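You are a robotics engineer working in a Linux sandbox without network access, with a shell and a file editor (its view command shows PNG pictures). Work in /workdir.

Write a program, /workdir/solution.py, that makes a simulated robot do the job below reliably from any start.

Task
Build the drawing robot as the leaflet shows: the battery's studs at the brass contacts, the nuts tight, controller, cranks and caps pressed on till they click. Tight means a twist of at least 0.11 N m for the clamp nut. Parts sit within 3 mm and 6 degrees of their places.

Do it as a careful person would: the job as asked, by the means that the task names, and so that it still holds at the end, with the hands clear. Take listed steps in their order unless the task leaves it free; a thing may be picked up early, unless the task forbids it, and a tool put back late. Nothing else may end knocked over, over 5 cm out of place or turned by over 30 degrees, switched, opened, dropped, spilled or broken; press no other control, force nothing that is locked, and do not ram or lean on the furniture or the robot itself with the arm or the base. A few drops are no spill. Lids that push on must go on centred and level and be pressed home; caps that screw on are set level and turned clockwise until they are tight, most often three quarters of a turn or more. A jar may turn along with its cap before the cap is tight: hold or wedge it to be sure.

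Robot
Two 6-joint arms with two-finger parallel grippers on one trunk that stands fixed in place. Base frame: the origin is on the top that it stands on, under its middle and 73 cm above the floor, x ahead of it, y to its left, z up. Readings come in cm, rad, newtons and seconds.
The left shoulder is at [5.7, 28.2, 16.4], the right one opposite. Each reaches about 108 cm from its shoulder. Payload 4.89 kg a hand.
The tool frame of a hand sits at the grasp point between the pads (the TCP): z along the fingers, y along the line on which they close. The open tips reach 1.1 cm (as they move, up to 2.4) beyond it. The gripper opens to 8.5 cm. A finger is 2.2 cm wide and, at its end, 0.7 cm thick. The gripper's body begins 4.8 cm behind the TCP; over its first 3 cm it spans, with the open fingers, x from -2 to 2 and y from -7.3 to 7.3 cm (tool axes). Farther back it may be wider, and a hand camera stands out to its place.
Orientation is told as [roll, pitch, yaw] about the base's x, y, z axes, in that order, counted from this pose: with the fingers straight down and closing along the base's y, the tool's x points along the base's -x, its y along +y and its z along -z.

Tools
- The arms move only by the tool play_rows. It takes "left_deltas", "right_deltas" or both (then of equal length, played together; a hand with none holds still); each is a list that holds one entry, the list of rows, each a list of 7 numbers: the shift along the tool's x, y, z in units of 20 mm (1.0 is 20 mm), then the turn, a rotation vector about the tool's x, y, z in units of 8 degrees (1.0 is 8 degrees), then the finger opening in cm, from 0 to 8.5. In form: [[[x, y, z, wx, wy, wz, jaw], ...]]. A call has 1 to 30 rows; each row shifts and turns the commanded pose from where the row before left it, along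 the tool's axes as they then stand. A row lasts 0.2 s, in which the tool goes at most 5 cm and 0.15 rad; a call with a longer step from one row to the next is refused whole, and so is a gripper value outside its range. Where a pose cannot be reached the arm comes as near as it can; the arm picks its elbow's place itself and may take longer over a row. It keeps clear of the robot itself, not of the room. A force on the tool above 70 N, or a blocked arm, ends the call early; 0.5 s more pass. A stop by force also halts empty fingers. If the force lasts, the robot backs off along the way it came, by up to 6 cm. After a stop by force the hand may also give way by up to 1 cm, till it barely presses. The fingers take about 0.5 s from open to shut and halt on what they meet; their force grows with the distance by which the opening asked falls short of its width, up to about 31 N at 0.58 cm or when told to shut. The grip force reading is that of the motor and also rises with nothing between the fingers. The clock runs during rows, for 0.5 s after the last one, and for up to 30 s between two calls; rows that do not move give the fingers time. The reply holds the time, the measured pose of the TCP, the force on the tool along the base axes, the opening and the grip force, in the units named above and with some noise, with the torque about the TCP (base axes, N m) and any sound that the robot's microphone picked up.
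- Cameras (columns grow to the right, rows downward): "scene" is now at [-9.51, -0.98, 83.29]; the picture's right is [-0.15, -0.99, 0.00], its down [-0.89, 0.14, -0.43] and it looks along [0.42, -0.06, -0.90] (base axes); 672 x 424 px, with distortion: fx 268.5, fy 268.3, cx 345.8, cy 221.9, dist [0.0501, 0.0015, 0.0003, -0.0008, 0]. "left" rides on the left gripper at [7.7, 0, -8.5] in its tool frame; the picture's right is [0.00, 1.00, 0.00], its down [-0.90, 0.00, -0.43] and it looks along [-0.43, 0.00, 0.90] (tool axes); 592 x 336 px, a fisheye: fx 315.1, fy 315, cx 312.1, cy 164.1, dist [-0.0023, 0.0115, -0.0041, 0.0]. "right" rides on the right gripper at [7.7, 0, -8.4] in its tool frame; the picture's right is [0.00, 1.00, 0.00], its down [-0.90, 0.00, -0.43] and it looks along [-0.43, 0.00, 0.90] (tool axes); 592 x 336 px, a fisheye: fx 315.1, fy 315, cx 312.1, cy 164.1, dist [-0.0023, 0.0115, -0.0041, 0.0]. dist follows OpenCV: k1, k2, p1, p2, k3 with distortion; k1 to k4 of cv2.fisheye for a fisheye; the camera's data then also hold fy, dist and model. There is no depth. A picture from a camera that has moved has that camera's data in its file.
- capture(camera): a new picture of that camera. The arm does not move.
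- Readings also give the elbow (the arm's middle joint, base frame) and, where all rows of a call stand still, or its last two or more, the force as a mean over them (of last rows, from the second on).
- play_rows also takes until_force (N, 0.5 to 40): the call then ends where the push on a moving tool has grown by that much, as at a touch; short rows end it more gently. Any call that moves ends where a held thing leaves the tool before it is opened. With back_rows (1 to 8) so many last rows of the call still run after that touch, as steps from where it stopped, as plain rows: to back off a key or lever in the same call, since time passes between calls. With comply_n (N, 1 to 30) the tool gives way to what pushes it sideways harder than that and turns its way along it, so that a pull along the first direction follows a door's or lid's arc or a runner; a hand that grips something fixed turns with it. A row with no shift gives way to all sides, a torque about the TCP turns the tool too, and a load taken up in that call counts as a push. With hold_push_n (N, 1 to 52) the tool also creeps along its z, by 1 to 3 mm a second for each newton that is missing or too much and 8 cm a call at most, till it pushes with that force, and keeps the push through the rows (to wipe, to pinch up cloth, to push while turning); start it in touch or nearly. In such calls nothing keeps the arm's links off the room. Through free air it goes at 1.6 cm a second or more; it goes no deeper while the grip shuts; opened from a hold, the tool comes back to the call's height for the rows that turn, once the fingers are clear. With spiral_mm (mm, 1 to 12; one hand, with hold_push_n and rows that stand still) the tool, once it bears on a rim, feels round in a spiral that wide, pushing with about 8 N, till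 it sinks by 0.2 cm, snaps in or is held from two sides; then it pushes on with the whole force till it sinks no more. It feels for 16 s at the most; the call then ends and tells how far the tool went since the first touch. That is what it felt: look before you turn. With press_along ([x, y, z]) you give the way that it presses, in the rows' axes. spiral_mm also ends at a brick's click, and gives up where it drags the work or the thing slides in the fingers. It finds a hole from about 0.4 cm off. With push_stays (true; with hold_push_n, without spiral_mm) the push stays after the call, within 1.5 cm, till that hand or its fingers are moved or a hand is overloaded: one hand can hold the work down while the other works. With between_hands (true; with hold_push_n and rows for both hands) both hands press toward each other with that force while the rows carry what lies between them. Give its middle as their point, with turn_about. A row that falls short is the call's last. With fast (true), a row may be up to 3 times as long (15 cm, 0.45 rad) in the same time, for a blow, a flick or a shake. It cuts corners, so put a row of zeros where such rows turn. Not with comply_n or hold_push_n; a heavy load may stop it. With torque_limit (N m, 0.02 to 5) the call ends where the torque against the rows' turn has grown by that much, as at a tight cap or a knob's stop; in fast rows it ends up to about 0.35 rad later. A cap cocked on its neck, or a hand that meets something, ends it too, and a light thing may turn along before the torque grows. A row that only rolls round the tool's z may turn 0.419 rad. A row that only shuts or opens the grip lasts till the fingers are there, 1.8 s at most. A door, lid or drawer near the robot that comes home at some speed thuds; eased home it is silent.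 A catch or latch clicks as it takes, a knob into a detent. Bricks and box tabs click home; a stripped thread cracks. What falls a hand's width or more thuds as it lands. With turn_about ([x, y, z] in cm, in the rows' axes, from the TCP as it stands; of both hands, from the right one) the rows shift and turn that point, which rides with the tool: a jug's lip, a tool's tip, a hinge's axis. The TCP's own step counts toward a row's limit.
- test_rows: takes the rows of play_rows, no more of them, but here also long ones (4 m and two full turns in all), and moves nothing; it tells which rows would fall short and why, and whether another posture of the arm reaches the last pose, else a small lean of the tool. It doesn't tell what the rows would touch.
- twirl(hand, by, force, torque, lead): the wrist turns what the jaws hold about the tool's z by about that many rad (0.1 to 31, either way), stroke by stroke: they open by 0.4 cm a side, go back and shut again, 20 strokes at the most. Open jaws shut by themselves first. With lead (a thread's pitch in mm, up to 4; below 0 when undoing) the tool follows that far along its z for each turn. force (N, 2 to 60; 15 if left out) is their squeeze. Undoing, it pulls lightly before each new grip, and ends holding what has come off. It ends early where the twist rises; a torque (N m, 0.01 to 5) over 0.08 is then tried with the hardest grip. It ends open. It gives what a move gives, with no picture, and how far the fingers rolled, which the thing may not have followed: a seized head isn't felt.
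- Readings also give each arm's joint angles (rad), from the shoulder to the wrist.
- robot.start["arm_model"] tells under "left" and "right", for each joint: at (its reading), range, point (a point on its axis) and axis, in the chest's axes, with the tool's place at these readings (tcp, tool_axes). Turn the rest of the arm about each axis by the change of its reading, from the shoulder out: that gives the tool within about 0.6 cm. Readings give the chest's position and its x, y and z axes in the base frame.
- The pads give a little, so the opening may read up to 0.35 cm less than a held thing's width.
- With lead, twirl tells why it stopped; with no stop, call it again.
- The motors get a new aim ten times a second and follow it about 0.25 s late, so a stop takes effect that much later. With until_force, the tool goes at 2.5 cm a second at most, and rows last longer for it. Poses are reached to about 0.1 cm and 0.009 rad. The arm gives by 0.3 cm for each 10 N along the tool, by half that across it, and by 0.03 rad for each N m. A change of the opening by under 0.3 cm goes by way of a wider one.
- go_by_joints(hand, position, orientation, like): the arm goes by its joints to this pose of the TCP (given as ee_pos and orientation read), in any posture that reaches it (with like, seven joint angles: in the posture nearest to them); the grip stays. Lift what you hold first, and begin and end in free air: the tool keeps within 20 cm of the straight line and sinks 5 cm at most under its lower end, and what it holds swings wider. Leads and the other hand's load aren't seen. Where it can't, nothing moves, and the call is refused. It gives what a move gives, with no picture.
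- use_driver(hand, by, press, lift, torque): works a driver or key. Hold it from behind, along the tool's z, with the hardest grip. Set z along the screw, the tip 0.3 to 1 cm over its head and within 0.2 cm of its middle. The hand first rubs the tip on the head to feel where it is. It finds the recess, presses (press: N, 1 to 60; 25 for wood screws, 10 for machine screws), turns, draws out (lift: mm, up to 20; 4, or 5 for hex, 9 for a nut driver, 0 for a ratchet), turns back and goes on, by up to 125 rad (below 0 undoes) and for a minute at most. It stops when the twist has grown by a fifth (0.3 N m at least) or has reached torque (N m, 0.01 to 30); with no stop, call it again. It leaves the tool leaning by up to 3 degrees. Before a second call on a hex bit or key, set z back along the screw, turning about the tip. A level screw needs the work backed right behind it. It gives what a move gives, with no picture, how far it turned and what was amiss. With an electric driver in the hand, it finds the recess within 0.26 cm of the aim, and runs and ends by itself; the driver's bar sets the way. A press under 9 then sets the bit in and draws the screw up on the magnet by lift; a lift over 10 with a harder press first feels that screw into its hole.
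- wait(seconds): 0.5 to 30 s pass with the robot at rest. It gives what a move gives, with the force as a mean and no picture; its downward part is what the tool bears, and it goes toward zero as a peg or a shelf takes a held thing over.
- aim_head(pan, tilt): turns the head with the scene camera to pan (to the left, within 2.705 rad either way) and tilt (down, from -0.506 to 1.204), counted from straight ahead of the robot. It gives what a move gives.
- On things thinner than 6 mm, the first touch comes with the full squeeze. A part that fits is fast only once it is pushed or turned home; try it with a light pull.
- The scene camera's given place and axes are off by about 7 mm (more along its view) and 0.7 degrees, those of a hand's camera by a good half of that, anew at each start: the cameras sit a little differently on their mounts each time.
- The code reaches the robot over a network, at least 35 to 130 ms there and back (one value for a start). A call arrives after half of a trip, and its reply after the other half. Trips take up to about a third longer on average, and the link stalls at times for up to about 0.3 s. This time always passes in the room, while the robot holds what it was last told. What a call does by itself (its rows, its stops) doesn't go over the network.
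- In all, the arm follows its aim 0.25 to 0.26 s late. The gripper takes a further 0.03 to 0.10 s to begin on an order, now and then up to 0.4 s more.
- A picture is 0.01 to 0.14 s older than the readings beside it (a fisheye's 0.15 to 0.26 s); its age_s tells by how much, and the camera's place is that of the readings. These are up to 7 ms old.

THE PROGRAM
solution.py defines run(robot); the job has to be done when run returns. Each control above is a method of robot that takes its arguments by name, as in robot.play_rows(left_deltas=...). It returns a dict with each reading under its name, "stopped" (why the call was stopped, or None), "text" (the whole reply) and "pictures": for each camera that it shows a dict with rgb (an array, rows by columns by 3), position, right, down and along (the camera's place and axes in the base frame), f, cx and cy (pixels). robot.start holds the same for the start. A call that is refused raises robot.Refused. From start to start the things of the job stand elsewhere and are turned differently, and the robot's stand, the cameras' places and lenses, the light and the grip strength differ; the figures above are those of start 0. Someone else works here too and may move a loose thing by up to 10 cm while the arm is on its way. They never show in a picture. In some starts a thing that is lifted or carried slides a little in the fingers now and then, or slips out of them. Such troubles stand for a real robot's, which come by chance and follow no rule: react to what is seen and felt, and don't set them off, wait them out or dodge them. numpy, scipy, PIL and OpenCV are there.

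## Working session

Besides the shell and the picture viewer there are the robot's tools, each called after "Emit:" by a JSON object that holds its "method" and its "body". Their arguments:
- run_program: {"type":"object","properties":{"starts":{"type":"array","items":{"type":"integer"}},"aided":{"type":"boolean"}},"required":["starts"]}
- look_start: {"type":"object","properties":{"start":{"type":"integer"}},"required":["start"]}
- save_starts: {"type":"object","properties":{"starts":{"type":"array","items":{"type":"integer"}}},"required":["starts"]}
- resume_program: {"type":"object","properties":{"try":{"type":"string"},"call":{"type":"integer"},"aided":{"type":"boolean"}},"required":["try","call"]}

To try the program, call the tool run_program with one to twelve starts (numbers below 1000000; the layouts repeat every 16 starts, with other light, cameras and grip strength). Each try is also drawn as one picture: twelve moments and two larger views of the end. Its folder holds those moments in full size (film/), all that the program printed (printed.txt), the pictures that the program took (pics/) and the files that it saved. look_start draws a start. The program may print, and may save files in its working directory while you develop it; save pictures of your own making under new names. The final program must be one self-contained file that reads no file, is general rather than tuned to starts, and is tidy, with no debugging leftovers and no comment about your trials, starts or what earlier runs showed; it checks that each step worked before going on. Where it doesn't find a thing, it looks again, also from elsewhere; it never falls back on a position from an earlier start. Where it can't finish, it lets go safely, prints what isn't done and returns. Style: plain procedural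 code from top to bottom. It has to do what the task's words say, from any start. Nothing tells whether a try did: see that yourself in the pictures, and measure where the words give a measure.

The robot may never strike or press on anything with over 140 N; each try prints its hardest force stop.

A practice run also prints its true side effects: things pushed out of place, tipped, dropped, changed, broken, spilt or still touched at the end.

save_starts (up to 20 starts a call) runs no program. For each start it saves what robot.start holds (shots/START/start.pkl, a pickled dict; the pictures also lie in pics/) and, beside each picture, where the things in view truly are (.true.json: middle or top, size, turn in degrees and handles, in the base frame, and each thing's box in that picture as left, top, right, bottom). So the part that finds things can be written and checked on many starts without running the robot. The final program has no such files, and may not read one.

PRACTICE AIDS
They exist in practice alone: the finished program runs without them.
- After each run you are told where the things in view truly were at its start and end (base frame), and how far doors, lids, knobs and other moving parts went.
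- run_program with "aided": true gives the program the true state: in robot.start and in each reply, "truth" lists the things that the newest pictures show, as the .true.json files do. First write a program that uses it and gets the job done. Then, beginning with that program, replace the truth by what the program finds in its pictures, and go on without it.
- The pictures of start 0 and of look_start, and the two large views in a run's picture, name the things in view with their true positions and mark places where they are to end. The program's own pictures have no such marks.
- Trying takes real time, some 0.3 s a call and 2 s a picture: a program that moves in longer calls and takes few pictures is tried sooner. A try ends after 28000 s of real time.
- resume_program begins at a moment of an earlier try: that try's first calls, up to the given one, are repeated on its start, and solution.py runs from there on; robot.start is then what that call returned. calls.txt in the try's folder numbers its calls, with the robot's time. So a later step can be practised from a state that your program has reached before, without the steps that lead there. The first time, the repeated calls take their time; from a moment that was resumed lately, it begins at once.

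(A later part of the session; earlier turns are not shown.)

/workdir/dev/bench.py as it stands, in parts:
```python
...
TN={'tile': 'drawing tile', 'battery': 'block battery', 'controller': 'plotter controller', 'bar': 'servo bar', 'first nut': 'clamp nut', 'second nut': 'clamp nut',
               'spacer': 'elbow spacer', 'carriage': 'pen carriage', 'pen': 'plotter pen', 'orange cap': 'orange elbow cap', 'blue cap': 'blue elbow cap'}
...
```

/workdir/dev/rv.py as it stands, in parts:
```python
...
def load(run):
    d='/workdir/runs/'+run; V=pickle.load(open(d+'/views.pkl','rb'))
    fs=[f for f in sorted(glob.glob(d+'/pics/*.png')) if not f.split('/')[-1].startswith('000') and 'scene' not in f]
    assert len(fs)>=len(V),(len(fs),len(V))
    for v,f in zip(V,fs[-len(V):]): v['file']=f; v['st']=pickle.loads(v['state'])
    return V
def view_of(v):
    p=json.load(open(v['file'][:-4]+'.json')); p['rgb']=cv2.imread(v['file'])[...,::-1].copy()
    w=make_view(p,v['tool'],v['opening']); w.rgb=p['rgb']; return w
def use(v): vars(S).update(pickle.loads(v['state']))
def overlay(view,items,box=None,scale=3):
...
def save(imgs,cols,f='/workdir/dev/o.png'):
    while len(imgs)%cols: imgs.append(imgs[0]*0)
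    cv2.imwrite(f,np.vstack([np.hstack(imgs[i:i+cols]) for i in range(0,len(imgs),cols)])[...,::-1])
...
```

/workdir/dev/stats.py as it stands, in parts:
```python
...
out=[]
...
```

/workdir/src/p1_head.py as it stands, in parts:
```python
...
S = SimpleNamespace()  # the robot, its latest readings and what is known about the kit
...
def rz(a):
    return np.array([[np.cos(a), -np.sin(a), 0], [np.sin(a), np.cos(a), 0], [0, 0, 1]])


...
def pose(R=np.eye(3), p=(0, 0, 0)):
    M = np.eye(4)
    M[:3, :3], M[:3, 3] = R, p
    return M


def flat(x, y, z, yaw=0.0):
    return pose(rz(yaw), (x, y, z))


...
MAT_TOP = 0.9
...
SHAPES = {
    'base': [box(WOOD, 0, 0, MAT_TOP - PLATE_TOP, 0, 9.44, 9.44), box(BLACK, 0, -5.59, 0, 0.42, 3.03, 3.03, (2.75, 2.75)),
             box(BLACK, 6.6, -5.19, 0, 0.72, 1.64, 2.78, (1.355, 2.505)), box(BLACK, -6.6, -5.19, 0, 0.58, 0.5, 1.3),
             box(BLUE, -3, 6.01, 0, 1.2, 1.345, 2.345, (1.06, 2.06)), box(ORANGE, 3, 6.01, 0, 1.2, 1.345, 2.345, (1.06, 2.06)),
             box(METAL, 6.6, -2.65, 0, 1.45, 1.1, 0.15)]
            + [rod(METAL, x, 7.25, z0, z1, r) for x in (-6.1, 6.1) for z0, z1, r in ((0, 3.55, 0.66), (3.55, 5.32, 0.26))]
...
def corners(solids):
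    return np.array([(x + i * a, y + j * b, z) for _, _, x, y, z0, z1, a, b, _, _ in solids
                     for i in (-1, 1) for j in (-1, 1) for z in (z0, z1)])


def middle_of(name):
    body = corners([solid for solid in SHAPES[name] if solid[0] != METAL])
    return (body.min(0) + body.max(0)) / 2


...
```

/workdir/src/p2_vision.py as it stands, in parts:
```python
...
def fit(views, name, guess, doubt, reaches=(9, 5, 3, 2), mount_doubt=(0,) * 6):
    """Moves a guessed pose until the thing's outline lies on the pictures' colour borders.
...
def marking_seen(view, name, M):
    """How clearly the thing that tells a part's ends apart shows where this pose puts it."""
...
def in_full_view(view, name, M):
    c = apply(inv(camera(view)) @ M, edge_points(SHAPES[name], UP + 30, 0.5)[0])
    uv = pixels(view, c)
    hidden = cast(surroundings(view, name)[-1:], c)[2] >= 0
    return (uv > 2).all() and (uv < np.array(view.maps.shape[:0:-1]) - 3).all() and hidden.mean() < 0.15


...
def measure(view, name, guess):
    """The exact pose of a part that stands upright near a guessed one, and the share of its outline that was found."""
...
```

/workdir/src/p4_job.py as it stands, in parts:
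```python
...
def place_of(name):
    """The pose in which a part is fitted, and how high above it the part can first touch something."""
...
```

Emit:
{"method": "run_program", "body": {"starts": [22,24,25,27,17,26], "aided": true}}

```text
start 22: the program ran to its end; ended at 114 s after 76 calls; force stops 0; side effects: none; picture: runs/020_start22/film.png
truly, at the start (base frame, cm): blue servo middle [14.8, -7.1, 3.3], turned 45.0 degrees; blue link middle [4.9, -22.6, 1.4], turned -45.0 degrees; orange servo middle [38.2, 16.3, 3.3], turned 45.0 degrees; orange link middle [53.7, 26.2, 1.4], turned -45.0 degrees; servo bar middle [23.0, -31.5, 1.4], turned 45.0 degrees; elbow spacer middle [53.7, 16.3, 1.4], turned 45.0 degrees; drawing tile middle [52.3, 3.5, 1.5], turned 45.0 degrees; pen carriage middle [58.0, 10.6, 3.9], turned 45.0 degrees; plotter pen middle [62.9, 15.6, 5.6], turned 45.0 degrees; block battery middle [17.0, -26.9, 1.8], turned 135.0 degrees; plotter controller middle [27.2, -20.2, 1.7], turned 45.0 degrees; clamp nut middle [6.7, -13.1, 1.6], turned 45.0 degrees; clamp nut middle [44.2, 24.4, 1.6], turned 45.0 degrees; blue crank middle [19.6, -14.4, 2.3], turned 45.0 degrees; orange crank middle [45.5, 11.5, 2.8], turned 45.0 degrees; blue elbow cap middle [10.3, -18.7, 1.6], turned 45.0 degrees
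truly, at the end (base frame, cm): blue servo middle [14.8, -7.1, 3.3], turned 45.0 degrees; blue link middle [4.9, -22.6, 1.4], turned -45.0 degrees; orange servo middle [38.2, 16.3, 3.3], turned 45.0 degrees; orange link middle [53.7, 26.2, 1.4], turned -45.0 degrees; servo bar middle [23.0, -31.5, 1.4], turned 45.0 degrees; elbow spacer middle [53.7, 16.3, 1.4], turned 45.0 degrees; drawing tile middle [39.8, -4.4, 3.0], turned 47.0 degrees; pen carriage middle [58.0, 10.6, 3.9], turned 45.0 degrees; plotter pen middle [62.9, 15.6, 5.6], turned 45.0 degrees; block battery middle [17.0, -26.9, 1.8], turned 135.0 degrees; plotter controller middle [27.2, -20.2, 1.7], turned 45.0 degrees; clamp nut middle [6.7, -13.1, 1.6], turned 45.0 degrees; clamp nut middle [44.2, 24.4, 1.6], turned 45.0 degrees; blue crank middle [19.6, -14.4, 2.3], turned 45.0 degrees; orange crank middle [45.5, 11.5, 2.8], turned 45.0 degrees; blue elbow cap middle [10.3, -18.7, 1.6], turned 45.0 degrees
Stopped: there is no free spot for the tile. Not fitted: tile, battery, controller, orange servo, blue servo, bar, first nut, second nut, orange crank, blue crank, spacer, carriage, blue link, orange link, pen, orange cap, blue cap.

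start 24: the program ran to its end; ended at 1108 s after 637 calls; force stops 0; side effects: none; picture: runs/020_start24/film.png
truly, at the start (base frame, cm): blue servo middle [14.8, -7.1, 3.3], turned 45.0 degrees; blue link middle [4.9, -22.6, 1.4], turned -45.0 degrees; orange servo middle [38.2, 16.3, 3.3], turned 45.0 degrees; orange link middle [53.7, 26.2, 1.4], turned -45.0 degrees; servo bar middle [23.0, -31.5, 1.4], turned 45.0 degrees; elbow spacer middle [53.7, 16.3, 1.4], turned 45.0 degrees; drawing tile middle [52.3, 3.5, 1.5], turned 45.0 degrees; pen carriage middle [58.0, 10.6, 3.9], turned 45.0 degrees; plotter pen middle [62.9, 15.6, 5.6], turned 45.0 degrees; block battery middle [17.0, -26.9, 1.8], turned 135.0 degrees; plotter controller middle [27.2, -20.2, 1.7], turned 45.0 degrees; clamp nut middle [6.7, -13.1, 1.6], turned 45.0 degrees; clamp nut middle [44.2, 24.4, 1.6], turned 45.0 degrees; blue crank middle [19.6, -14.4, 2.3], turned 45.0 degrees; orange crank middle [45.5, 11.5, 2.8], turned 45.0 degrees; blue elbow cap middle [10.3, -18.7, 1.6], turned 45.0 degrees
truly, at the end (base frame, cm): blue servo middle [26.5, 0.4, 4.2], turned 45.0 degrees; blue link middle [31.3, -5.6, 7.3], turned 0.0 degrees; orange servo middle [30.7, 4.7, 4.2], turned 45.0 degrees; orange link middle [36.8, -0.1, 8.3], turned -90.0 degrees; servo bar middle [27.8, 3.5, 5.9], turned -135.0 degrees; elbow spacer middle [36.7, 5.8, 7.2], turned 60.0 degrees; drawing tile middle [36.8, -5.7, 2.4], turned 45.0 degrees; pen carriage middle [36.8, -5.6, 6.0], turned 56.0 degrees; plotter pen middle [36.9, -5.7, 7.7], turned 9.0 degrees; block battery middle [41.2, -0.7, 2.7], turned 45.0 degrees; plotter controller middle [31.9, -10.1, 2.6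], turned 45.0 degrees; clamp nut middle [32.1, 7.7, 7.1], turned -10.0 degrees; clamp nut middle [23.5, -0.9, 7.1], turned 29.0 degrees; blue crank middle [26.2, -2.7, 7.2], turned 46.0 degrees; orange crank middle [33.9, 5.0, 7.7], turned 44.0 degrees; blue elbow cap middle [25.3, -5.5, 8.5], turned 15.0 degrees

start 25: the program ran to its end; ended at 1110 s after 622 calls; force stops 0; side effects: none; picture: runs/020_start25/film.png
truly, at the start (base frame, cm): blue servo middle [21.9, 0.0, 3.3], turned 45.0 degrees; blue link middle [12.0, -15.5, 1.4], turned -45.0 degrees; orange servo middle [45.3, 23.3, 3.3], turned 45.0 degrees; orange link middle [60.8, 33.3, 1.4], turned -45.0 degrees; servo bar middle [30.1, -24.4, 1.4], turned 45.0 degrees; elbow spacer middle [60.8, 23.3, 1.4], turned 45.0 degrees; drawing tile middle [59.4, 10.6, 1.5], turned 45.0 degrees; pen carriage middle [65.1, 17.7, 3.9], turned 45.0 degrees; plotter pen middle [70.0, 22.6, 5.6], turned 45.0 degrees; block battery middle [24.0, -19.8, 1.8], turned 135.0 degrees; plotter controller middle [34.3, -13.1, 1.7], turned 45.0 degrees; clamp nut middle [13.8, -6.0, 1.6], turned 45.0 degrees; clamp nut middle [51.3, 31.5, 1.6], turned 45.0 degrees; blue crank middle [26.6, -7.3, 2.3], turned 45.0 degrees; orange crank middle [52.6, 18.6, 2.8], turned 45.0 degrees; blue elbow cap middle [17.3, -11.7, 1.6], turned 45.0 degrees
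truly, at the end (base frame, cm): blue servo middle [33.5, 7.4, 4.2], turned 46.0 degrees; blue link middle [38.3, 1.4, 7.3], turned -1.0 degrees; orange servo middle [37.8, 11.7, 4.2], turned 44.0 degrees; orange link middle [43.8, 6.9, 8.3], turned -90.0 degrees; servo bar middle [34.8, 10.5, 5.9], turned 45.0 degrees; elbow spacer middle [43.8, 12.9, 7.2], turned 60.0 degrees; drawing tile middle [43.8, 1.4, 2.4], turned 45.0 degrees; pen carriage middle [43.9, 1.3, 6.0], turned 4.0 degrees; plotter pen middle [43.8, 1.2, 7.7], turned 34.0 degrees; block battery middle [48.2, 6.3, 2.7], turned 45.0 degrees; plotter controller middle [38.9, -3.0, 2.6], turned 45.0 degrees; clamp nut middle [39.1, 14.7, 7.1], turned 32.0 degrees; clamp nut middle [30.5, 6.1, 7.1], turned 26.0 degrees; blue crank middle [33.3, 4.3, 7.2], turned 45.0 degrees; orange crank middle [41.0, 11.9, 7.7], turned 44.0 degrees; blue elbow cap middle [32.3, 1.5, 8.5], turned 43.0 degrees

start 27: the program ran to its end; ended at 1267 s after 751 calls; force stops 0; side effects: none; picture: runs/020_start27/film.png
truly, at the start (base frame, cm): blue servo middle [21.9, 0.0, 3.3], turned 45.0 degrees; blue link middle [12.0, -15.5, 1.4], turned -45.0 degrees; orange servo middle [45.3, 23.3, 3.3], turned 45.0 degrees; orange link middle [60.8, 33.3, 1.4], turned -45.0 degrees; servo bar middle [30.1, -24.4, 1.4], turned 45.0 degrees; elbow spacer middle [60.8, 23.3, 1.4], turned 45.0 degrees; drawing tile middle [59.4, 10.6, 1.5], turned 45.0 degrees; pen carriage middle [65.1, 17.7, 3.9], turned 45.0 degrees; plotter pen middle [70.0, 22.6, 5.6], turned 45.0 degrees; block battery middle [24.0, -19.8, 1.8], turned 135.0 degrees; plotter controller middle [34.3, -13.1, 1.7], turned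 45.0 degrees; clamp nut middle [13.8, -6.0, 1.6], turned 45.0 degrees; clamp nut middle [51.3, 31.5, 1.6], turned 45.0 degrees; blue crank middle [26.6, -7.3, 2.3], turned 45.0 degrees; orange crank middle [52.6, 18.6, 2.8], turned 45.0 degrees; blue elbow cap middle [17.3, -11.7, 1.6], turned 45.0 degrees
truly, at the end (base frame, cm): blue servo middle [33.5, 7.4, 4.2], turned 45.0 degrees; blue link middle [38.3, 1.5, 7.3], turned -1.0 degrees; orange servo middle [37.8, 11.7, 4.2], turned 44.0 degrees; orange link middle [43.8, 6.9, 8.3], turned -90.0 degrees; servo bar middle [34.8, 10.4, 5.9], turned -135.0 degrees; elbow spacer middle [43.7, 12.8, 7.2], turned 60.0 degrees; drawing tile middle [43.9, 1.4, 2.4], turned 45.0 degrees; pen carriage middle [43.9, 1.4, 6.0], turned 10.0 degrees; plotter pen middle [43.9, 1.4, 7.7], turned -17.0 degrees; block battery middle [48.2, 6.3, 2.7], turned 45.0 degrees; plotter controller middle [38.9, -3.0, 2.6], turned 44.0 degrees; clamp nut middle [39.1, 14.7, 7.1], turned -37.0 degrees; clamp nut middle [30.5, 6.1, 7.1], turned -176.0 degrees; blue crank middle [33.3, 4.3, 7.2], turned 45.0 degrees; orange crank middle [41.0, 12.0, 7.7], turned 44.0 degrees; blue elbow cap middle [32.3, 1.6, 8.5], turned 22.0 degrees
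solution.py:1285: RuntimeWarning: invalid value encountered in arccos
  note('set down', name, 'lean %.0f' % np.degrees(np.arccos(-M[2, 2])), 'tilt %.0f' % np.degrees(np.arccos(min(1, held_pose()[2, 2]))), 'z', tool()[2, 3] - M[2, 3], in_kit(held_pose()))  #D

start 17: the program ran to its end; ended at 1478 s after 785 calls; force stops 0; side effects: none; picture: runs/020_start17/film.png
truly, at the start (base frame, cm): blue servo middle [42.4, -20.5, 3.3], turned 135.0 degrees; blue link middle [58.0, -30.4, 1.4], turned 45.0 degrees; orange servo middle [19.1, 2.8, 3.3], turned 135.0 degrees; orange link middle [9.2, 18.4, 1.4], turned 45.0 degrees; servo bar middle [66.8, -12.4, 1.4], turned 135.0 degrees; elbow spacer middle [19.1, 18.4, 1.4], turned 135.0 degrees; drawing tile middle [31.8, 17.0, 1.5], turned 135.0 degrees; pen carriage middle [24.7, 22.6, 3.9], turned 135.0 degrees; plotter pen middle [19.8, 27.6, 5.6], turned 135.0 degrees; block battery middle [62.2, -18.4, 1.8], turned -135.0 degrees; plotter controller middle [55.5, -8.1, 1.7], turned 135.0 degrees; clamp nut middle [48.4, -28.6, 1.6], turned 135.0 degrees; clamp nut middle [11.0, 8.8, 1.6], turned 135.0 degrees; blue crank middle [49.8, -15.8, 2.3], turned 135.0 degrees; orange crank middle [23.8, 10.2, 2.8], turned 135.0 degrees; blue elbow cap middle [54.1, -25.1, 1.6], turned 135.0 degrees
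truly, at the end (base frame, cm): blue servo middle [34.9, -8.9, 4.2], turned 135.0 degrees; blue link middle [41.0, -4.0, 7.3], turned 89.0 degrees; orange servo middle [30.7, -4.6, 4.2], turned 135.0 degrees; orange link middle [35.5, 1.5, 8.3], turned 1.0 degrees; servo bar middle [31.9, -7.6, 5.9], turned 135.0 degrees; drawing tile middle [41.0, 1.4, 2.4], turned -135.0 degrees; pen carriage middle [41.1, 1.6, 6.0], turned 26.0 degrees; plotter pen middle [41.1, 1.6, 7.7], turned 26.0 degrees; block battery middle [36.0, 5.8, 2.7], turned 135.0 degrees; plotter controller middle [45.4, -3.5, 2.6], turned 135.0 degrees; clamp nut middle [27.6, -3.3, 7.1], turned 63.0 degrees; clamp nut middle [36.3, -11.9, 7.1], turned 70.0 degrees; blue crank middle [38.0, -9.0, 7.2], turned 136.0 degrees; orange crank middle [30.4, -1.4, 7.7], turned 135.0 degrees; blue elbow cap middle [40.8, -9.9, 8.5], turned 105.0 degrees; orange elbow cap middle [29.5, 1.4, 9.5], turned 120.0 degrees

start 26: the program ran to its end; ended at 1238 s after 710 calls; force stops 0; side effects: none; picture: runs/020_start26/film.png
truly, at the start (base frame, cm): blue servo middle [14.8, -7.1, 3.3], turned 45.0 degrees; blue link middle [4.9, -22.6, 1.4], turned -45.0 degrees; orange servo middle [38.2, 16.3, 3.3], turned 45.0 degrees; orange link middle [53.7, 26.2, 1.4], turned -45.0 degrees; servo bar middle [23.0, -31.5, 1.4], turned 45.0 degrees; elbow spacer middle [53.7, 16.3, 1.4], turned 45.0 degrees; drawing tile middle [52.3, 3.5, 1.5], turned 45.0 degrees; pen carriage middle [58.0, 10.6, 3.9], turned 45.0 degrees; plotter pen middle [62.9, 15.6, 5.6], turned 45.0 degrees; block battery middle [17.0, -26.9, 1.8], turned 135.0 degrees; plotter controller middle [27.2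, -20.2, 1.7], turned 45.0 degrees; clamp nut middle [6.7, -13.1, 1.6], turned 45.0 degrees; clamp nut middle [44.2, 24.4, 1.6], turned 45.0 degrees; blue crank middle [19.6, -14.4, 2.3], turned 45.0 degrees; orange crank middle [45.5, 11.5, 2.8], turned 45.0 degrees; blue elbow cap middle [10.3, -18.7, 1.6], turned 45.0 degrees
truly, at the end (base frame, cm): blue servo middle [26.5, 0.4, 4.2], turned 45.0 degrees; blue link middle [31.4, -5.6, 7.3], turned -1.0 degrees; orange servo middle [30.8, 4.7, 4.2], turned 44.0 degrees; orange link middle [36.8, -0.1, 8.3], turned -89.0 degrees; servo bar middle [27.7, 3.4, 5.9], turned -135.0 degrees; elbow spacer middle [36.7, 5.9, 7.2], turned 36.0 degrees; drawing tile middle [36.8, -5.6, 2.4], turned 45.0 degrees; pen carriage middle [36.9, -5.7, 6.0], turned 81.0 degrees; plotter pen middle [36.9, -5.7, 7.7], turned -24.0 degrees; block battery middle [41.1, -0.7, 2.7], turned 45.0 degrees; plotter controller middle [31.9, -10.0, 2.6], turned 46.0 degrees; clamp nut middle [23.4, -0.9, 7.1], turned 19.0 degrees; clamp nut middle [32.1, 7.7, 7.1], turned -10.0 degrees; blue crank middle [26.3, -2.7, 7.2], turned 46.0 degrees; orange crank middle [33.9, 5.0, 7.7], turned 45.0 degrees; blue elbow cap middle [25.4, -5.5, 8.5], turned 44.0 degrees
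solution.py:1285: RuntimeWarning: invalid value encountered in arccos
  note('set down', name, 'lean %.0f' % np.degrees(np.arccos(-M[2, 2])), 'tilt %.0f' % np.degrees(np.arccos(min(1, held_pose()[2, 2]))), 'z', tool()[2, 3] - M[2, 3], in_kit(held_pose()))  #D
```

```bash
cd /workdir; for d in runs/020_*; do echo "-- $d"; grep -h '!!!!\|search\|rescue\|set down\|####' $d/log.txt | grep -v LOST | sed 's/\[(.*)\]//' | tr -s ' ' | cut -c1-110; done
```

```text
-- runs/020_start17
174 236s #### DROP first nut
186 250s search first nut 3 0.996 [ 14.51 8.04 0.43 -71.5 ] T[0.1 0. 0.1] y-88 t180
188 260s rescue first nut lean 15 roll 0 cam -0.259 w 2.18 3.78
195 274s set down first nut lean 55 tilt 110 z 0.173 [ 16.12 -7.47 0.8 -44.95]
209 294s search first nut 3 0.925 [ 16.13 -6.86 0.21 -71.69] T[0.1 0. 0. ] y-44 t90
211 300s rescue first nut lean 42 roll -0 cam -0.669 w 2.18 3.78
219 317s set down first nut lean 48 tilt 0 z 0.292 [-16.1 -8.12 -0.59 91.42]
253 503s !!!! not gripped 0.027
265 517s search second nut 3 1.025 [ -23.8 2.91 -0.89 -167.72] T[0.1 0. 0. ] y144 t0
299 693s #### DROP orange crank
311 711s search orange crank 3 0.014 [ 27.45 -2.13 1.92 122.01] T[ 6.5 -7.8 -2.9] y132 t0
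320 725s search orange crank 3 0.916 [ 13.5 2.36 -0.95 -27.67] T[ 0.1 -0.1 0. ] y132 t0
366 812s !!!! not home
375 840s !!!! not home
382 864s !!!! not home
386 869s #### DROP blue crank
398 887s search blue crank 3 0.871 [-5.58 -1.26 0.88 25.58] T[ 0.2 -0. -0.1] y-19 t90
400 893s rescue blue crank lean 15 roll -0 cam -0.259 w 0.89 2.49
407 907s set down blue crank lean 54 tilt 36 z 0.016 [-19.39 -5.33 -0.26 29.89]
421 923s search blue crank 3 0.914 [-19.14 -5.76 -0.02 31.18] T[ 0.2 0. -0.1] y-14 t90
423 928s rescue blue crank lean 53 roll -0 cam 0.799 w 7.23 8.5
430 944s set down blue crank lean 36 tilt 2 z 0.663 [-19.14 -6. -0.19 31.24]
444 963s search blue crank 3 0.912 [-19.16 -5.91 -0.88 31.1 ] T[ 0.2 0. -0. ] y-39 t0
461 1004s !!!! not home
468 1031s !!!! not home
475 1050s !!!! not home
479 1060s set down blue crank lean 0 tilt 0 z 1.537 [ 19.37 1.55 0.65 -155.56]
493 1081s search blue crank 3 0.908 [15.08 -0.44 -0.94 25.4 ] T[0.2 0.1 0. ] y-45 t0
550 1158s #### DROP carriage
562 1176s search carriage 3 0.886 [ 10.69 -3.87 0.87 119.28] T[0.1 0. 0. ] y35 t98
564 1182s rescue carriage lean 15 roll -0 cam -0.259 w 2.499 4.099
571 1197s set down carriage lean 55 tilt 27 z 0.087 [18.5 8.37 -0.02 -7.82]
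585 1212s search carriage 3 0.875 [18.39 8.44 -0.82 26.41] T[ 0.1 0. -0. ] y-10 t0
616 1256s #### DROP blue link
628 1271s search blue link 3 0.9 [-23.25 7.99 -0.89 -71.75] T[0.1 0.1 0. ] y63 t0
698 1355s #### DROP pen
710 1373s search pen 3 0.798 [ 30.7 -8.89 -0.34 -14.12] T[ 0.1 0.1 -0. ] y52 t90
712 1383s rescue pen lean 0 roll 0 cam 0.0 w 1.0 2.6
-- runs/020_start22
51 74s #### DROP tile
63 93s search tile 3 0.983 [ 2.96 -6.74 0.61 92.19] T[0. 0. 0.] y47 t4
65 97s rescue tile lean 0 roll -0 cam 0.0 w 5.3 6.9
-- runs/020_start24
133 182s #### DROP blue servo
145 197s search blue servo 3 0.906 [-14.04 8.26 -0.78 -1.25] T[ 0.1 -0. -0.1] y44 t0
331 706s #### DROP carriage
343 724s search carriage 3 0.434 [ -2.44 6.97 4.18 120.3 ] T[19.6 1.2 -3.7] y-76 t98
352 739s search carriage 3 0.894 [12.5 -6.3 0.89 99.56] T[ 0. -0.1 0. ] y-76 t98
354 747s rescue carriage lean 53 roll 0 cam 0.799 w 2.499 4.099
361 763s set down carriage lean 45 tilt 0 z -0.04 [ 15.99 -8.06 -0.92 138.39]
448 866s !!!! slid
452 871s #### DROP pen
464 888s search pen 3 0.816 [ 18.43 -4.26 -0.3 -126.2 ] T[ 0.2 -0. -0.1] y101 t90
466 892s rescue pen lean 0 roll -0 cam 0.0 w 1.0 2.6
484 918s !!!! not home
496 937s search pen 3 0.791 [ 3.54 5.94 4.29 46.87] T[ 0.1 -0. -0.1] y-35 t120
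498 943s rescue pen lean 42 roll -0 cam 0.669 w 1.0 2.6
531 989s #### DROP orange cap
543 1002s search orange cap 3 1.014 [ 23.15 3.99 -0.88 148.31] T-
-- runs/020_start25
140 182s #### DROP blue servo
152 198s search blue servo 3 0.757 [ -8.69 6.17 1.74 -173.91] T[0.1 0. 0. ] y-129 t116
154 208s rescue blue servo lean 42 roll 2 cam -0.669 w 5.28 6.88
161 224s set down blue servo lean 56 tilt 20 z 0.111 [-15.23 -7.7 -0.44 -1.43]
175 240s search blue servo 3 0.869 [-15.28 -7.71 -0.84 -0.81] T[ 0. 0. -0.] y44 t0
301 682s #### DROP blue crank
313 696s search blue crank 3 0.913 [ -15.67 1.39 -0.83 -144.1 ] T[-0. 0.2 -0.1] y56 t0
373 769s #### DROP carriage
385 787s search carriage 3 0.914 [ 20.15 -8.28 -0.83 125.56] T[ 0.1 0. -0. ] y41 t0
412 824s !!!! not gripped 0.13
425 846s search blue link 3 0.913 [-34.54 2.62 -0.88 -86.32] T[0. 0.1 0. ] y-41 t0
461 892s #### DROP orange link
467 900s search orange link 1 0.892 [ 34.9 10.96 -0.78 -90.89] T[-0. -0. -0.1] y-46 t0
476 918s set down orange link lean 9 tilt 0 z 0.0 [ 16.08 1.79 -0.88 -90.95]
526 972s #### DROP pen
538 990s search pen 3 0.734 [ 8.67 -7.71 0.84 138.8 ] T[ 0.1 0.2 -0.2] y-34 t83
540 999s rescue pen lean 0 roll 0 cam 0.0 w 0.999 2.599
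-- runs/020_start26
40 59s #### DROP tile
52 75s search tile 3 0.976 [17.4 -9.93 -0.9 90.2 ] T[0. 0.1 0. ] y45 t0
161 216s #### DROP blue servo
173 232s search blue servo 3 0.914 [-8.16 6.84 0.05 9.34] T[ 0.1 -0. -0. ] y54 t0
175 241s rescue blue servo lean 0 roll 0 cam 0.0 w 5.28 6.88
182 256s set down blue servo lean nan tilt 0 z 0.053 [16. -7.65 -0.83 9.23]
267 510s #### DROP second nut
279 524s search second nut 3 0.966 [12.26 5.83 0.49 -2.54] T[-0. 0. 0.] y142 t180
281 531s rescue second nut lean 30 roll -0 cam -0.5 w 2.18 3.78
288 546s set down second nut lean 55 tilt 95 z 0.32 [ 15.94 -7.37 0.64 -10.26]
302 564s search second nut 3 0.918 [15.99 -7.17 0.32 47.32] T[ 0.1 -0. -0.1] y45 t90
304 569s rescue second nut lean 53 roll -0 cam 0.799 w 2.18 3.78
311 585s set down second nut lean 37 tilt 0 z 0.154 [ 20.01 -7.98 -0.72 120.05]
347 788s !!!! not gripped 0.061
359 806s search orange crank 3 0.205 [24.2 -2.89 4.16 22.8 ] T[-8.7 -3.9 -1.7] y45 t0
368 821s search orange crank 3 0.909 [ 15.98 1.53 -0.84 -24.95] T[-0.2 -0. -0.1] y45 t0
426 890s #### DROP spacer
438 908s search spacer 3 0.861 [ 19.92 0.06 -0.85 165.44] T[ 0.1 -0. -0. ] y50 t0
472 947s #### DROP carriage
484 965s search carriage 3 0.889 [20.36 -8.09 -0.77 4.08] T[ 0. 0.1 -0.1] y53 t0
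573 1069s !!!! slid
576 1072s #### DROP pen
591 1088s search pen 3 0.793 [ 33.63 -8.95 -0.88 -25.42] T[0.1 0. 0. ] y40 t2
625 1134s #### DROP orange cap
637 1147s search orange cap 3 1.002 [24.78 3.88 -0.88 55.58] T-
670 1188s #### DROP blue cap
682 1201s search blue cap 3 0.948 [ -11.52 2.96 -0.84 -105.96] T[0. 0. 0.] y57 t0
-- runs/020_start27
77 112s #### DROP controller
89 127s search controller 3 0.853 [-12.95 -7.49 -0.86 3.01] T[-0. 0. -0.1] y48 t0
122 168s #### DROP orange servo
134 185s search orange servo 3 0.814 [ 8.51 6.07 1.67 177.6 ] T[-0.1 0.1 0.1] y-135 t117
136 192s rescue orange servo lean 42 roll 0 cam 0.669 w 5.28 6.88
143 208s set down orange servo lean 43 tilt 33 z -0.019 [-16.91 -7.25 -0.38 -30.84]
157 229s search orange servo 3 0.806 [-16.31 -7.61 0.09 -71.78] T[-0. 0.1 0. ] y-176 t90
159 242s rescue orange servo lean 42 roll -0 cam -0.669 w 5.28 6.88
166 258s set down orange servo lean 48 tilt 0 z 0.138 [-15.84 -7.76 -0.74 -32.95]
201 301s #### DROP blue servo
213 316s search blue servo 3 0.894 [-12.97 8.21 -0.84 -0.03] T[-0. 0. -0.] y45 t0
266 383s #### DROP first nut
278 398s search first nut 3 0.9 [ 10.84 13.53 0.29 -131.93] T[-0.1 0.1 -0.1] y35 t90
280 403s rescue first nut lean 15 roll 0 cam 0.259 w 2.18 3.78
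287 418s set down first nut lean 40 tilt 35 z 0.691 [-19.83 7.62 0.27 -68.86]
301 436s search first nut 3 1.036 [-19.78 7.44 -0.89 21.69] T[-0.1 0.1 0. ] y140 t0
336 622s #### DROP second nut
348 635s search second nut 3 1.039 [-4.78 2.19 0.07 84.95] T[-0.1 0.1 -0. ] y45 t0
350 641s rescue second nut lean 0 roll 0 cam 0.0 w 2.179 3.779
357 654s set down second nut lean nan tilt 0 z -0.009 [-16.12 8.04 -0.89 84.86]
395 841s #### DROP orange crank
407 858s search orange crank 3 0.874 [ 12.36 2.65 -0.92 -26.82] T[-0.3 0.1 -0. ] y43 t0
487 948s #### DROP carriage
499 965s search carriage 3 0.939 [ 20.13 -8.28 -0.86 -62.97] T[-0.1 0.1 -0. ] y40 t0
531 1002s #### DROP blue link
543 1019s search blue link 3 0.912 [-33.63 9.22 -0.91 -85.32] T[-0.1 0.1 0. ] y-40 t180
587 1070s #### DROP orange link
599 1087s search orange link 3 0.921 [ 19.62 3.34 -0.8 -89.89] T[-0. 0.1 -0.1] y-45 t0
641 1136s !!!! slid
644 1139s #### DROP pen
656 1149s search pen 2 0.864 [ 33.55 -9.01 -0.99 -165.6 ] T[-0.1 0.1 0.1] y42 t0
711 1218s #### DROP blue cap
723 1235s search blue cap 3 1.009 [-25.04 3.88 -0.93 63.46] T[-0.1 0. 0.1] y41 t0
```

```bash
cd /workdir && dev/lg 020_start17 326 386 170 | grep -v "grasp\|measured" | head -40; echo; dev/lg 020_start24 466 530 170
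```

```text
326 737s grip 0.89 [-0.05 0.12 -0.05] T[ 0. -0.1 -0. ] y132 t1
328 740s == CHECKPOINT orange crank over
329 740s grip 0.88 [-0.01 0.03 -0.03] T[ 0.2 -0.1 -0. ] y135 t0
331 743s touch off [-0.02 -0.06 0.87] F [0.1, -0.3, 2.0] T [-0.04, 0.03, -0.01] jaw 1.42
332 745s pushed off [-0.13 -0.12 0.88] F [0.1, 0.6, 1.4] T [-0.03, -0.04, 0.02] jaw 1.42
333 745s TEXT went: [-0.24, 0.08, -0.81] | heard: snap | 2 (left hand): it sank and bears again, or is held from two sides
333 750s pushed off [0.1 0.11 0.04] F [0.2, -0.1, 1.4] T [0.02, 0.0, 0.02] jaw 1.42
334 751s home off [0.1 0.12 0.05] F [0.2, -0.1, 0.2] T [0.04, -0.03, 0.01] jaw 1.42
344 762s placed orange crank 3 0.97 [ 3.03 5.03 4. -25.1 ] gap 0.04 free 0.98 dz 0.12 tilt 1.1 T[ 0.1 -0.2 0.1] y135 t0
344 762s == CHECKPOINT blue crank
352 771s closed 1.42 39.6 [-0.7, -0.1, -1.3]
353 771s grip 0.59 [0.01 0. 0.01] T[ 0. -0. -0.] y135 t0
353 771s free 0.61 [0. 0.01 0.08] [0. 0.03 0. ] T[-0. -0. -0.] y135 t0
356 780s == CHECKPOINT blue crank over
357 780s grip 0.39 [ 0. 0.01 -0.02] T[-0. 0.1 0. ] y-45 t1
357 780s free 0.60 [-0.08 0.02 -0.02] [-0. 0.07 0.01] T[ 0.2 0.1 -0.1] y-45 t1
359 782s grip 0.51 [ 0. 0.02 -0. ] T[0. 0.1 0.1] y-45 t1
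359 782s free 0.67 [-0.15 0.04 -0.01] [0. 0.03 0.02] T[0.2 0.1 0. ] y-45 t1
363 789s touch off [-0.05 0.02 0.83] F [-0.7, 0.7, 0.0] T [0.0, 0.0, 0.01] jaw 1.42
364 790s pushed off [-0.01 0.01 0.82] F [-0.7, -0.4, 1.4] T [0.03, 0.05, 0.02] jaw 1.42
365 790s TEXT went: [0.37, 0.19, 0.0]
365 808s pushed off [0.28 0.27 0.82] F [-1.6, 1.2, 7.6] T [0.05, 0.16, 0.01] jaw 1.42
366 812s pushed off [ 0.42 0.2 -1.3 ] F [2.2, -0.3, 13.0] T [0.03, 0.25, 0.01] jaw 1.42
366 812s !!!! not home
368 814s grip 0.36 [-0.01 -0. -0. ] T[ 0.5 -0.1 0.1] y-49 t34
368 814s free 0.58 [-0.45 -0.02 0.64] [-0. 0.02 -0. ] T[ 1. -0.3 0.7] y-49 t34
370 815s grip 0.36 [0. 0. 0.] T[ 0.6 -0. 0.1] y-49 t35
370 815s free 0.55 [-0.29 -0.02 0.77] [ 0. -0.03 -0.01] T[ 0.8 -0.2 1. ] y-49 t35
372 821s touch off [-0.07 0.1 -0.55] F [-0.1, 0.3, -0.2] T [0.0, 0.02, 0.03] jaw 1.42
373 823s pushed off [ 0.07 0.04 -1.04] F [0.2, -0.4, 1.5] T [0.02, 0.0, -0.02] jaw 1.42
374 823s TEXT went: [0.67, 0.29, -0.82] | 2 (left hand): it sank and bears again, or is held from two sides
374 837s pushed off [ 0.26 0.5 -1.61] F [1.0, -1.3, 3.7] T [-0.01, 0.11, 0.02] jaw 1.42
375 840s pushed off [ 0.32 0.44 -1.67] F [1.6, -1.7, 4.8] T [0.01, 0.16, -0.02] jaw 1.42
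375 840s !!!! not home
377 842s grip 0.42 [-0.02 -0. -0.01] T[0.6 0. 0. ] y-48 t36
377 842s free 0.60 [-0.49 -0.01 0.01] [ 0. -0.09 -0.01] T[ 1. -0.1 0.3] y-48 t36
379 846s touch off [ 0.02 0.03 -0.57] F [-0.6, -0.7, -0.2] T [-0.01, -0.03, 0.0] jaw 1.42
380 848s pushed off [ 0.13 -0.07 -1.21] F [0.6, -0.5, 0.8] T [0.0, 0.01, -0.02] jaw 1.42
381 848s TEXT went: [0.7, 0.44, -0.71] | 2 (left hand): it sank and bears again, or is held from two sides
381 861s pushed off [ 0.39 0.47 -1.73] F [1.0, -1.5, 3.7] T [0.02, 0.12, -0.01] jaw 1.42

466 892s rescue pen lean 0 roll -0 cam 0.0 w 1.0 2.6
469 897s closed 0.97 [-0.3, 1.2, 0.8] [-0.01 0.04 -0.23]
471 899s grip 0.58 [ 0. -0.03 0. ] T[ 0.1 0.1 -0.3] y100 t89
471 899s free 0.77 [-0.26 -0.1 0.53] [-0. 0.09 -0. ] T[-0.1 0.1 -0.2] y100 t89
473 904s == CHECKPOINT pen over
474 904s grip 0.53 [ 0.08 -0.11 0.03] T[ 0. 0.3 -0.2] y26 t1
474 904s free 0.77 [-0.62 -0.09 0.58] [-0. -0.09 0. ] T[ 0.5 -0.5 0.5] y26 t1
476 907s hop [0. 0. 0.] True [0.07 0.01 1.36] [-0.2, 0.5, 1.1] [0.04, 0.02, -0.01]
480 911s hop [-0. 0. 0.] True [0.02 0.02 1.34] [0.4, -0.5, 0.3] [-0.02, -0.02, 0.01]
483 913s TEXT 1 (right hand): the held thing left the tool
484 918s hop [0.13 0. 0. ] False [0.07 0. 0.1 ] [0.1, -0.3, -0.4] [-0.01, 0.0, -0.03]
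484 918s !!!! LOST pen 0.0 [ 0.14 -5.75 5.65 -104.67]
484 918s !!!! not home
496 937s search pen 3 0.791 [ 3.54 5.94 4.29 46.87] [(0.79, 119), (0.79, 119), (0.72, 60), (0.69, 60)] T[ 0.1 -0. -0.1] y-35 t120
498 943s rescue pen lean 42 roll -0 cam 0.669 w 1.0 2.6
501 948s closed 1.03 [-0.2, 0.2, 0.7] [ 0.02 -0.08 -0.01]
503 950s grip 0.93 [-0.02 -0. 0.02] T[ 0. 0. -0.] y-35 t120
505 957s == CHECKPOINT pen over
506 957s grip 0.91 [-0.11 -0. -0.06] T[-0.1 0.1 -0. ] y8 t0
509 963s hop [0. 0. 0.] False [-0.05 0.02 -0.03] [-1.0, 0.2, -0.2] [0.0, 0.03, -0.01]
510 967s down off [-0.01 -0.03 0.08] F [0.6, 0.9, 2.3] T [0.01, 0.01, -0.04] jaw 1.03
520 976s placed pen 3 0.83 [ 0.2 -5.62 1.2 75.32] gap 0.14 free 0.84 dz 0.06 tilt 0.9 T[-0. -0.1 0. ] y9 t0
520 976s == CHECKPOINT orange cap
522 980s grasp orange cap True lean 0 dir -75
523 980s measured 0.891 [27.98 4.22 -0.88 0. ] T-
526 985s closed 1.6 39.6 [-0.2, 0.3, -0.9]
527 985s grip 1.00 [-0.03 -0.05 -0.06] T-
```

```bash
cd /workdir && grep "blue crank" runs/020_start17/log.txt | head -3 | cut -c1-150; dev/lg 020_start17 344 352; dev/lg 020_start17 444 456; cd dev; cat > t57.py <<'EOF'
from rv import *
V=load('020_start17'); imgs=[]
for v in V:
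    if 344<v['call']<352 or 444<v['call']<452:
        use(v); w=view_of(v)
        if 'blue crank' in S.world:
            M,s=measure(w,'blue crank',S.world['blue crank']); print(v['call'],s,S.dbg)
            imgs.append(overlay(w,[('blue crank',M)],(600,450),3))
save(imgs[:6],3)
EOF
python3 t57.py
```

```text
22 32s spot blue crank 1.807 [ -15.96    1.5    -0.88 -154.78] T[-0.1 -0.  -0.1] y135 t0
344 762s == CHECKPOINT blue crank
346 765s grasp blue crank True lean 0 dir 25
344 762s placed orange crank 3 0.97 [ 3.03 5.03 4. -25.1 ] gap 0.04 free 0.98 dz 0.12 tilt 1.1 T[ 0.1 -0.2 0.1] y135 t0
344 762s == CHECKPOINT blue crank
346 765s grasp blue crank True lean 0 dir 25
347 765s measured 0.506 [-20.89 -0.77 -0.88 24.35] T[ 0. -0. -0.1] y135 t0
349 766s grasp blue crank True lean 0 dir 24
350 766s measured 0.667 [-20.9 -0.85 -0.88 25.19] T[-0. -0. -0.1] y135 t0
352 771s closed 1.42 39.6 [-0.7, -0.1, -1.3]
444 963s search blue crank 3 0.912 [-19.16 -5.91 -0.88 31.1 ] [(0.91, 0), (0.87, 179), (0.87, 179), (0.87, 2)] T[ 0.2 0. -0. ] y-39 t0
446 968s grasp blue crank True lean 0 dir -149
447 968s measured 0.461 [ -14.61 -3.08 -0.88 -148.41] T[ 0.1 0.1 -0. ] y-39 t0
449 970s grasp blue crank True lean 0 dir -148
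450 970s measured 0.433 [ -14.61 -3.09 -0.88 -148.42] T[ 0.1 0.1 -0. ] y-39 t0
452 974s closed 1.37 39.6 [-1.2, -0.9, 0.6]
453 974s grip 0.49 [-0.01 0.02 -0.03] T[0.1 0.1 0. ] y-38 t0
453 974s free 0.56 [-0.06 0.03 -0.04] [0. 0.02 0.01] T[ 0.2 0.1 -0.1] y-38 t0
455 978s == CHECKPOINT blue crank over
456 978s grip 0.47 [-0. -0. -0.02] T[ 0.1 0.1 -0. ] y-44 t1
456 978s free 0.63 [0.18 0. 0.88] [-0. 0.21 -0. ] T[0.3 0. 0.3] y-44 t1
347 0.5055555555555555 [(np.float64(0.68), -0.09), (np.float64(0.51), 0.15)]
350 0.6666666666666666 [(np.float64(0.67), 0.22), (np.float64(0.86), 0.01)]
447 0.46111111111111114 [(np.float64(0.58), -0.09), (np.float64(0.46), 0.24)]
450 0.43333333333333335 [(np.float64(0.43), 0.37), (np.float64(0.64), -0.05)]
```

View /workdir/dev/o.png

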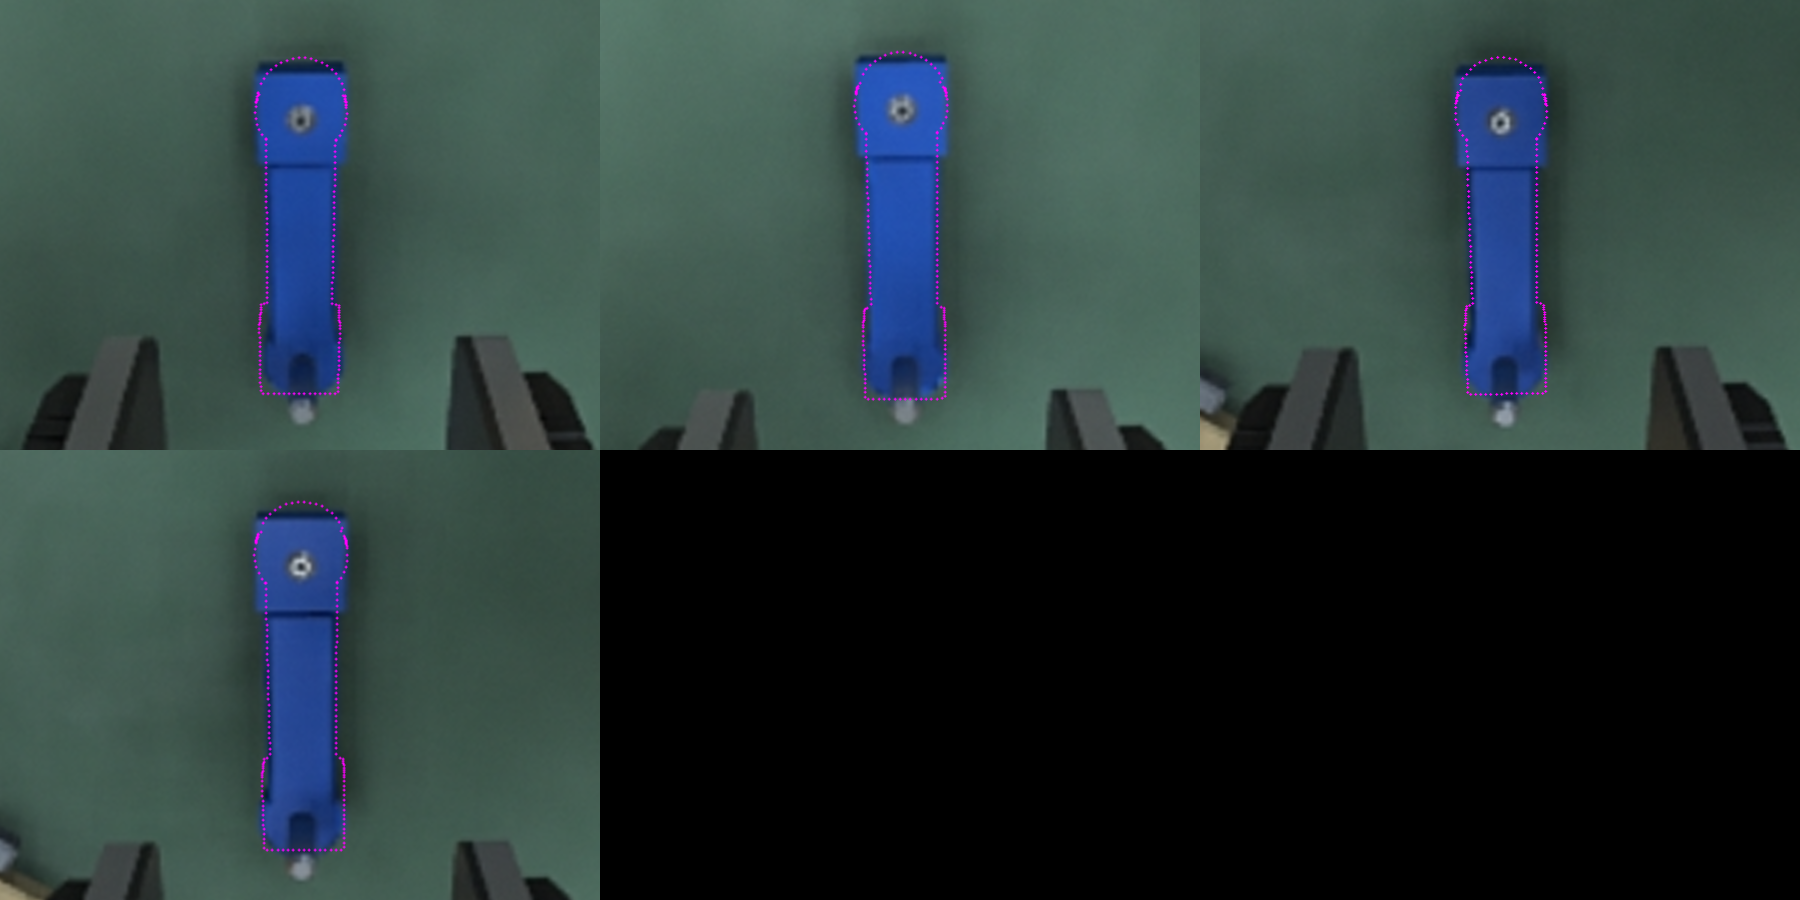

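```bash
cd /workdir/dev && cat > t58.py <<'EOF'
from rv import *
from bench import TN,tgap
import multiprocessing as mp
cv2.setNumThreads(1)
OFF={'battery':0,'controller':0,'orange servo':0,'blue servo':0,'orange crank':-25,'blue crank':-155}
def flipped(name,M):
    middle=pose(p=middle_of(name)*[1,1,0]); return M@middle@flat(0,0,0,np.pi)@inv(middle)
def true_pose(n,t,z):
    body=corners(SHAPES[n]); c=(body.min(0)+body.max(0))/2; R=rz(np.radians(t['yaw']+OFF[n]))
    return flat(*(np.array(t['centre'])-R@c)[:2],z,np.radians(t['yaw']+OFF[n]))
def job(run):
    V=load(run); out=[]; cnt={}
    for v in V[5:]:
        if v['st']['held'] or not v['truth']: continue
        use(v); w=None; cam=json.load(open(v['file'][:-4]+'.json'))
        for n in OFF:
            ts=[t for t in v['truth'] if t['name']==TN.get(n,n) and t['tilt']<3]
            if not ts: continue
            t=ts[0]; d=np.array(t['centre'])-cam['position']; dist=norm(d); off=np.degrees(np.arccos(d@cam['along']/dist))
            body=corners(SHAPES[n]); zb=t['centre'][2]-np.ptp(body[:,2])/2
            placed=zb>1.5
            if placed and (n in S.done or n not in S.world): continue
            kind='placed' if placed else 'far' if dist>29 else 'pre' if v['opening']<8 and off<25 else 'side' if off<35 else None
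            if kind is None or cnt.get((n,kind),0)>=(3 if kind!='far' else 2) or off>42: continue
            w=w or view_of(v); M=true_pose(n,t,place_of(n)[0][2,3] if placed else MAT_TOP)
            if not in_full_view(w,n,M): continue
            cnt[n,kind]=cnt.get((n,kind),0)+1
            doubt=(0.5,0.5,0,0,0,0.1); A=fit([w],n,M,doubt); B=fit([w],n,flipped(n,A[0]),doubt,(5,3,2))
            out.append((run,v['call'],n,kind,A,B,marking_seen(w,n,A[0]),marking_seen(w,n,B[0])))
    return out
if __name__=='__main__':
    runs=sorted(os.path.basename(d) for p in ('015','016','019','020') for d in glob.glob('/workdir/runs/%s_*'%p))
    with mp.Pool(2) as p: R=sum(p.map(job,runs,1),[])
    pickle.dump(R,open('t58.pkl','wb'))
    for n in OFF:
        for kind in ('far','pre','side','placed'):
            r=[x for x in R if x[2]==n and x[3]==kind]
            if not r: continue
            ds=np.array([x[4][1]-x[5][1] for x in r]); dm=np.array([x[6]-x[7] for x in r])
            f=lambda a:'%+.2f (%+.2f..) wrong %d'%(a.mean(),a.min(),(a<=0).sum())
            print('%-12s %-6s n%3d share'%(n,kind,len(r)),f(ds),'| mark',f(dm),'| sum',f(ds+dm))
EOF
time python3 t58.py
```

```text
battery      far    n 60 share -0.00 (-0.12..) wrong 37 | mark +0.10 (+0.02..) wrong 0 | sum +0.10 (-0.02..) wrong 1
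battery      pre    n 39 share -0.01 (-0.07..) wrong 26 | mark +0.26 (+0.05..) wrong 0 | sum +0.25 (-0.01..) wrong 1
battery      side   n 10 share +0.02 (-0.03..) wrong 4 | mark +0.22 (+0.06..) wrong 0 | sum +0.23 (+0.16..) wrong 0
battery      placed n 55 share -0.01 (-0.19..) wrong 37 | mark -0.02 (-0.56..) wrong 26 | sum -0.04 (-0.61..) wrong 30
controller   far    n 61 share -0.02 (-0.12..) wrong 37 | mark +0.65 (+0.49..) wrong 0 | sum +0.63 (+0.39..) wrong 0
controller   pre    n 33 share +0.04 (-0.01..) wrong 2 | mark +0.87 (+0.70..) wrong 0 | sum +0.91 (+0.74..) wrong 0
controller   side   n 14 share +0.03 (-0.04..) wrong 2 | mark +0.71 (+0.45..) wrong 0 | sum +0.73 (+0.41..) wrong 0
controller   placed n 55 share +0.01 (-0.04..) wrong 16 | mark +0.69 (+0.48..) wrong 0 | sum +0.70 (+0.48..) wrong 0
orange servo far    n 61 share +0.00 (-0.04..) wrong 35 | mark +0.44 (+0.29..) wrong 0 | sum +0.44 (+0.31..) wrong 0
orange servo pre    n 30 share +0.00 (-0.01..) wrong 23 | mark +0.65 (+0.49..) wrong 0 | sum +0.65 (+0.49..) wrong 0
orange servo side   n  3 share +0.02 (+0.01..) wrong 0 | mark +0.67 (+0.51..) wrong 0 | sum +0.68 (+0.52..) wrong 0
orange servo placed n 56 share +0.03 (-0.46..) wrong 13 | mark +0.67 (+0.49..) wrong 0 | sum +0.70 (+0.22..) wrong 0
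blue servo   far    n 61 share -0.00 (-0.03..) wrong 43 | mark +0.91 (+0.66..) wrong 0 | sum +0.91 (+0.68..) wrong 0
blue servo   pre    n 33 share -0.00 (-0.03..) wrong 23 | mark +1.17 (+0.99..) wrong 0 | sum +1.17 (+0.99..) wrong 0
blue servo   side   n  9 share +0.00 (-0.05..) wrong 3 | mark +1.19 (+1.01..) wrong 0 | sum +1.19 (+0.97..) wrong 0
blue servo   placed n 55 share +0.03 (-0.38..) wrong 14 | mark +1.07 (+0.94..) wrong 0 | sum +1.10 (+0.62..) wrong 0
orange crank far    n 62 share +0.22 (+0.11..) wrong 0 | mark +0.63 (+0.33..) wrong 0 | sum +0.85 (+0.45..) wrong 0
orange crank pre    n 35 share +0.24 (+0.15..) wrong 0 | mark +0.03 (-0.15..) wrong 24 | sum +0.27 (+0.08..) wrong 0
orange crank side   n 46 share +0.26 (+0.07..) wrong 0 | mark +0.33 (-0.02..) wrong 1 | sum +0.59 (+0.05..) wrong 0
orange crank placed n 55 share +0.31 (+0.19..) wrong 0 | mark -0.03 (-0.40..) wrong 32 | sum +0.29 (+0.01..) wrong 0
blue crank   far    n 61 share +0.17 (+0.05..) wrong 0 | mark +0.65 (-0.03..) wrong 1 | sum +0.82 (+0.14..) wrong 0
blue crank   pre    n 66 share +0.23 (-0.04..) wrong 1 | mark +0.29 (-0.25..) wrong 11 | sum +0.52 (-0.09..) wrong 1
blue crank   side   n 30 share +0.26 (+0.17..) wrong 0 | mark +0.27 (+0.04..) wrong 0 | sum +0.53 (+0.28..) wrong 0
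blue crank   placed n 55 share +0.36 (+0.19..) wrong 0 | mark +0.24 (-0.16..) wrong 5 | sum +0.60 (+0.24..) wrong 0/workdir/dev/t58.py:19: RuntimeWarning: invalid value encountered in arccos
  t=ts[0]; d=np.array(t['centre'])-cam['position']; dist=norm(d); off=np.degrees(np.arccos(d@cam['along']/dist))
/workdir/dev/t58.py:19: RuntimeWarning: invalid value encountered in arccos
  t=ts[0]; d=np.array(t['centre'])-cam['position']; dist=norm(d); off=np.degrees(np.arccos(d@cam['along']/dist))

real	1m10.693s
user	2m2.446s
sys	0m9.442s
```

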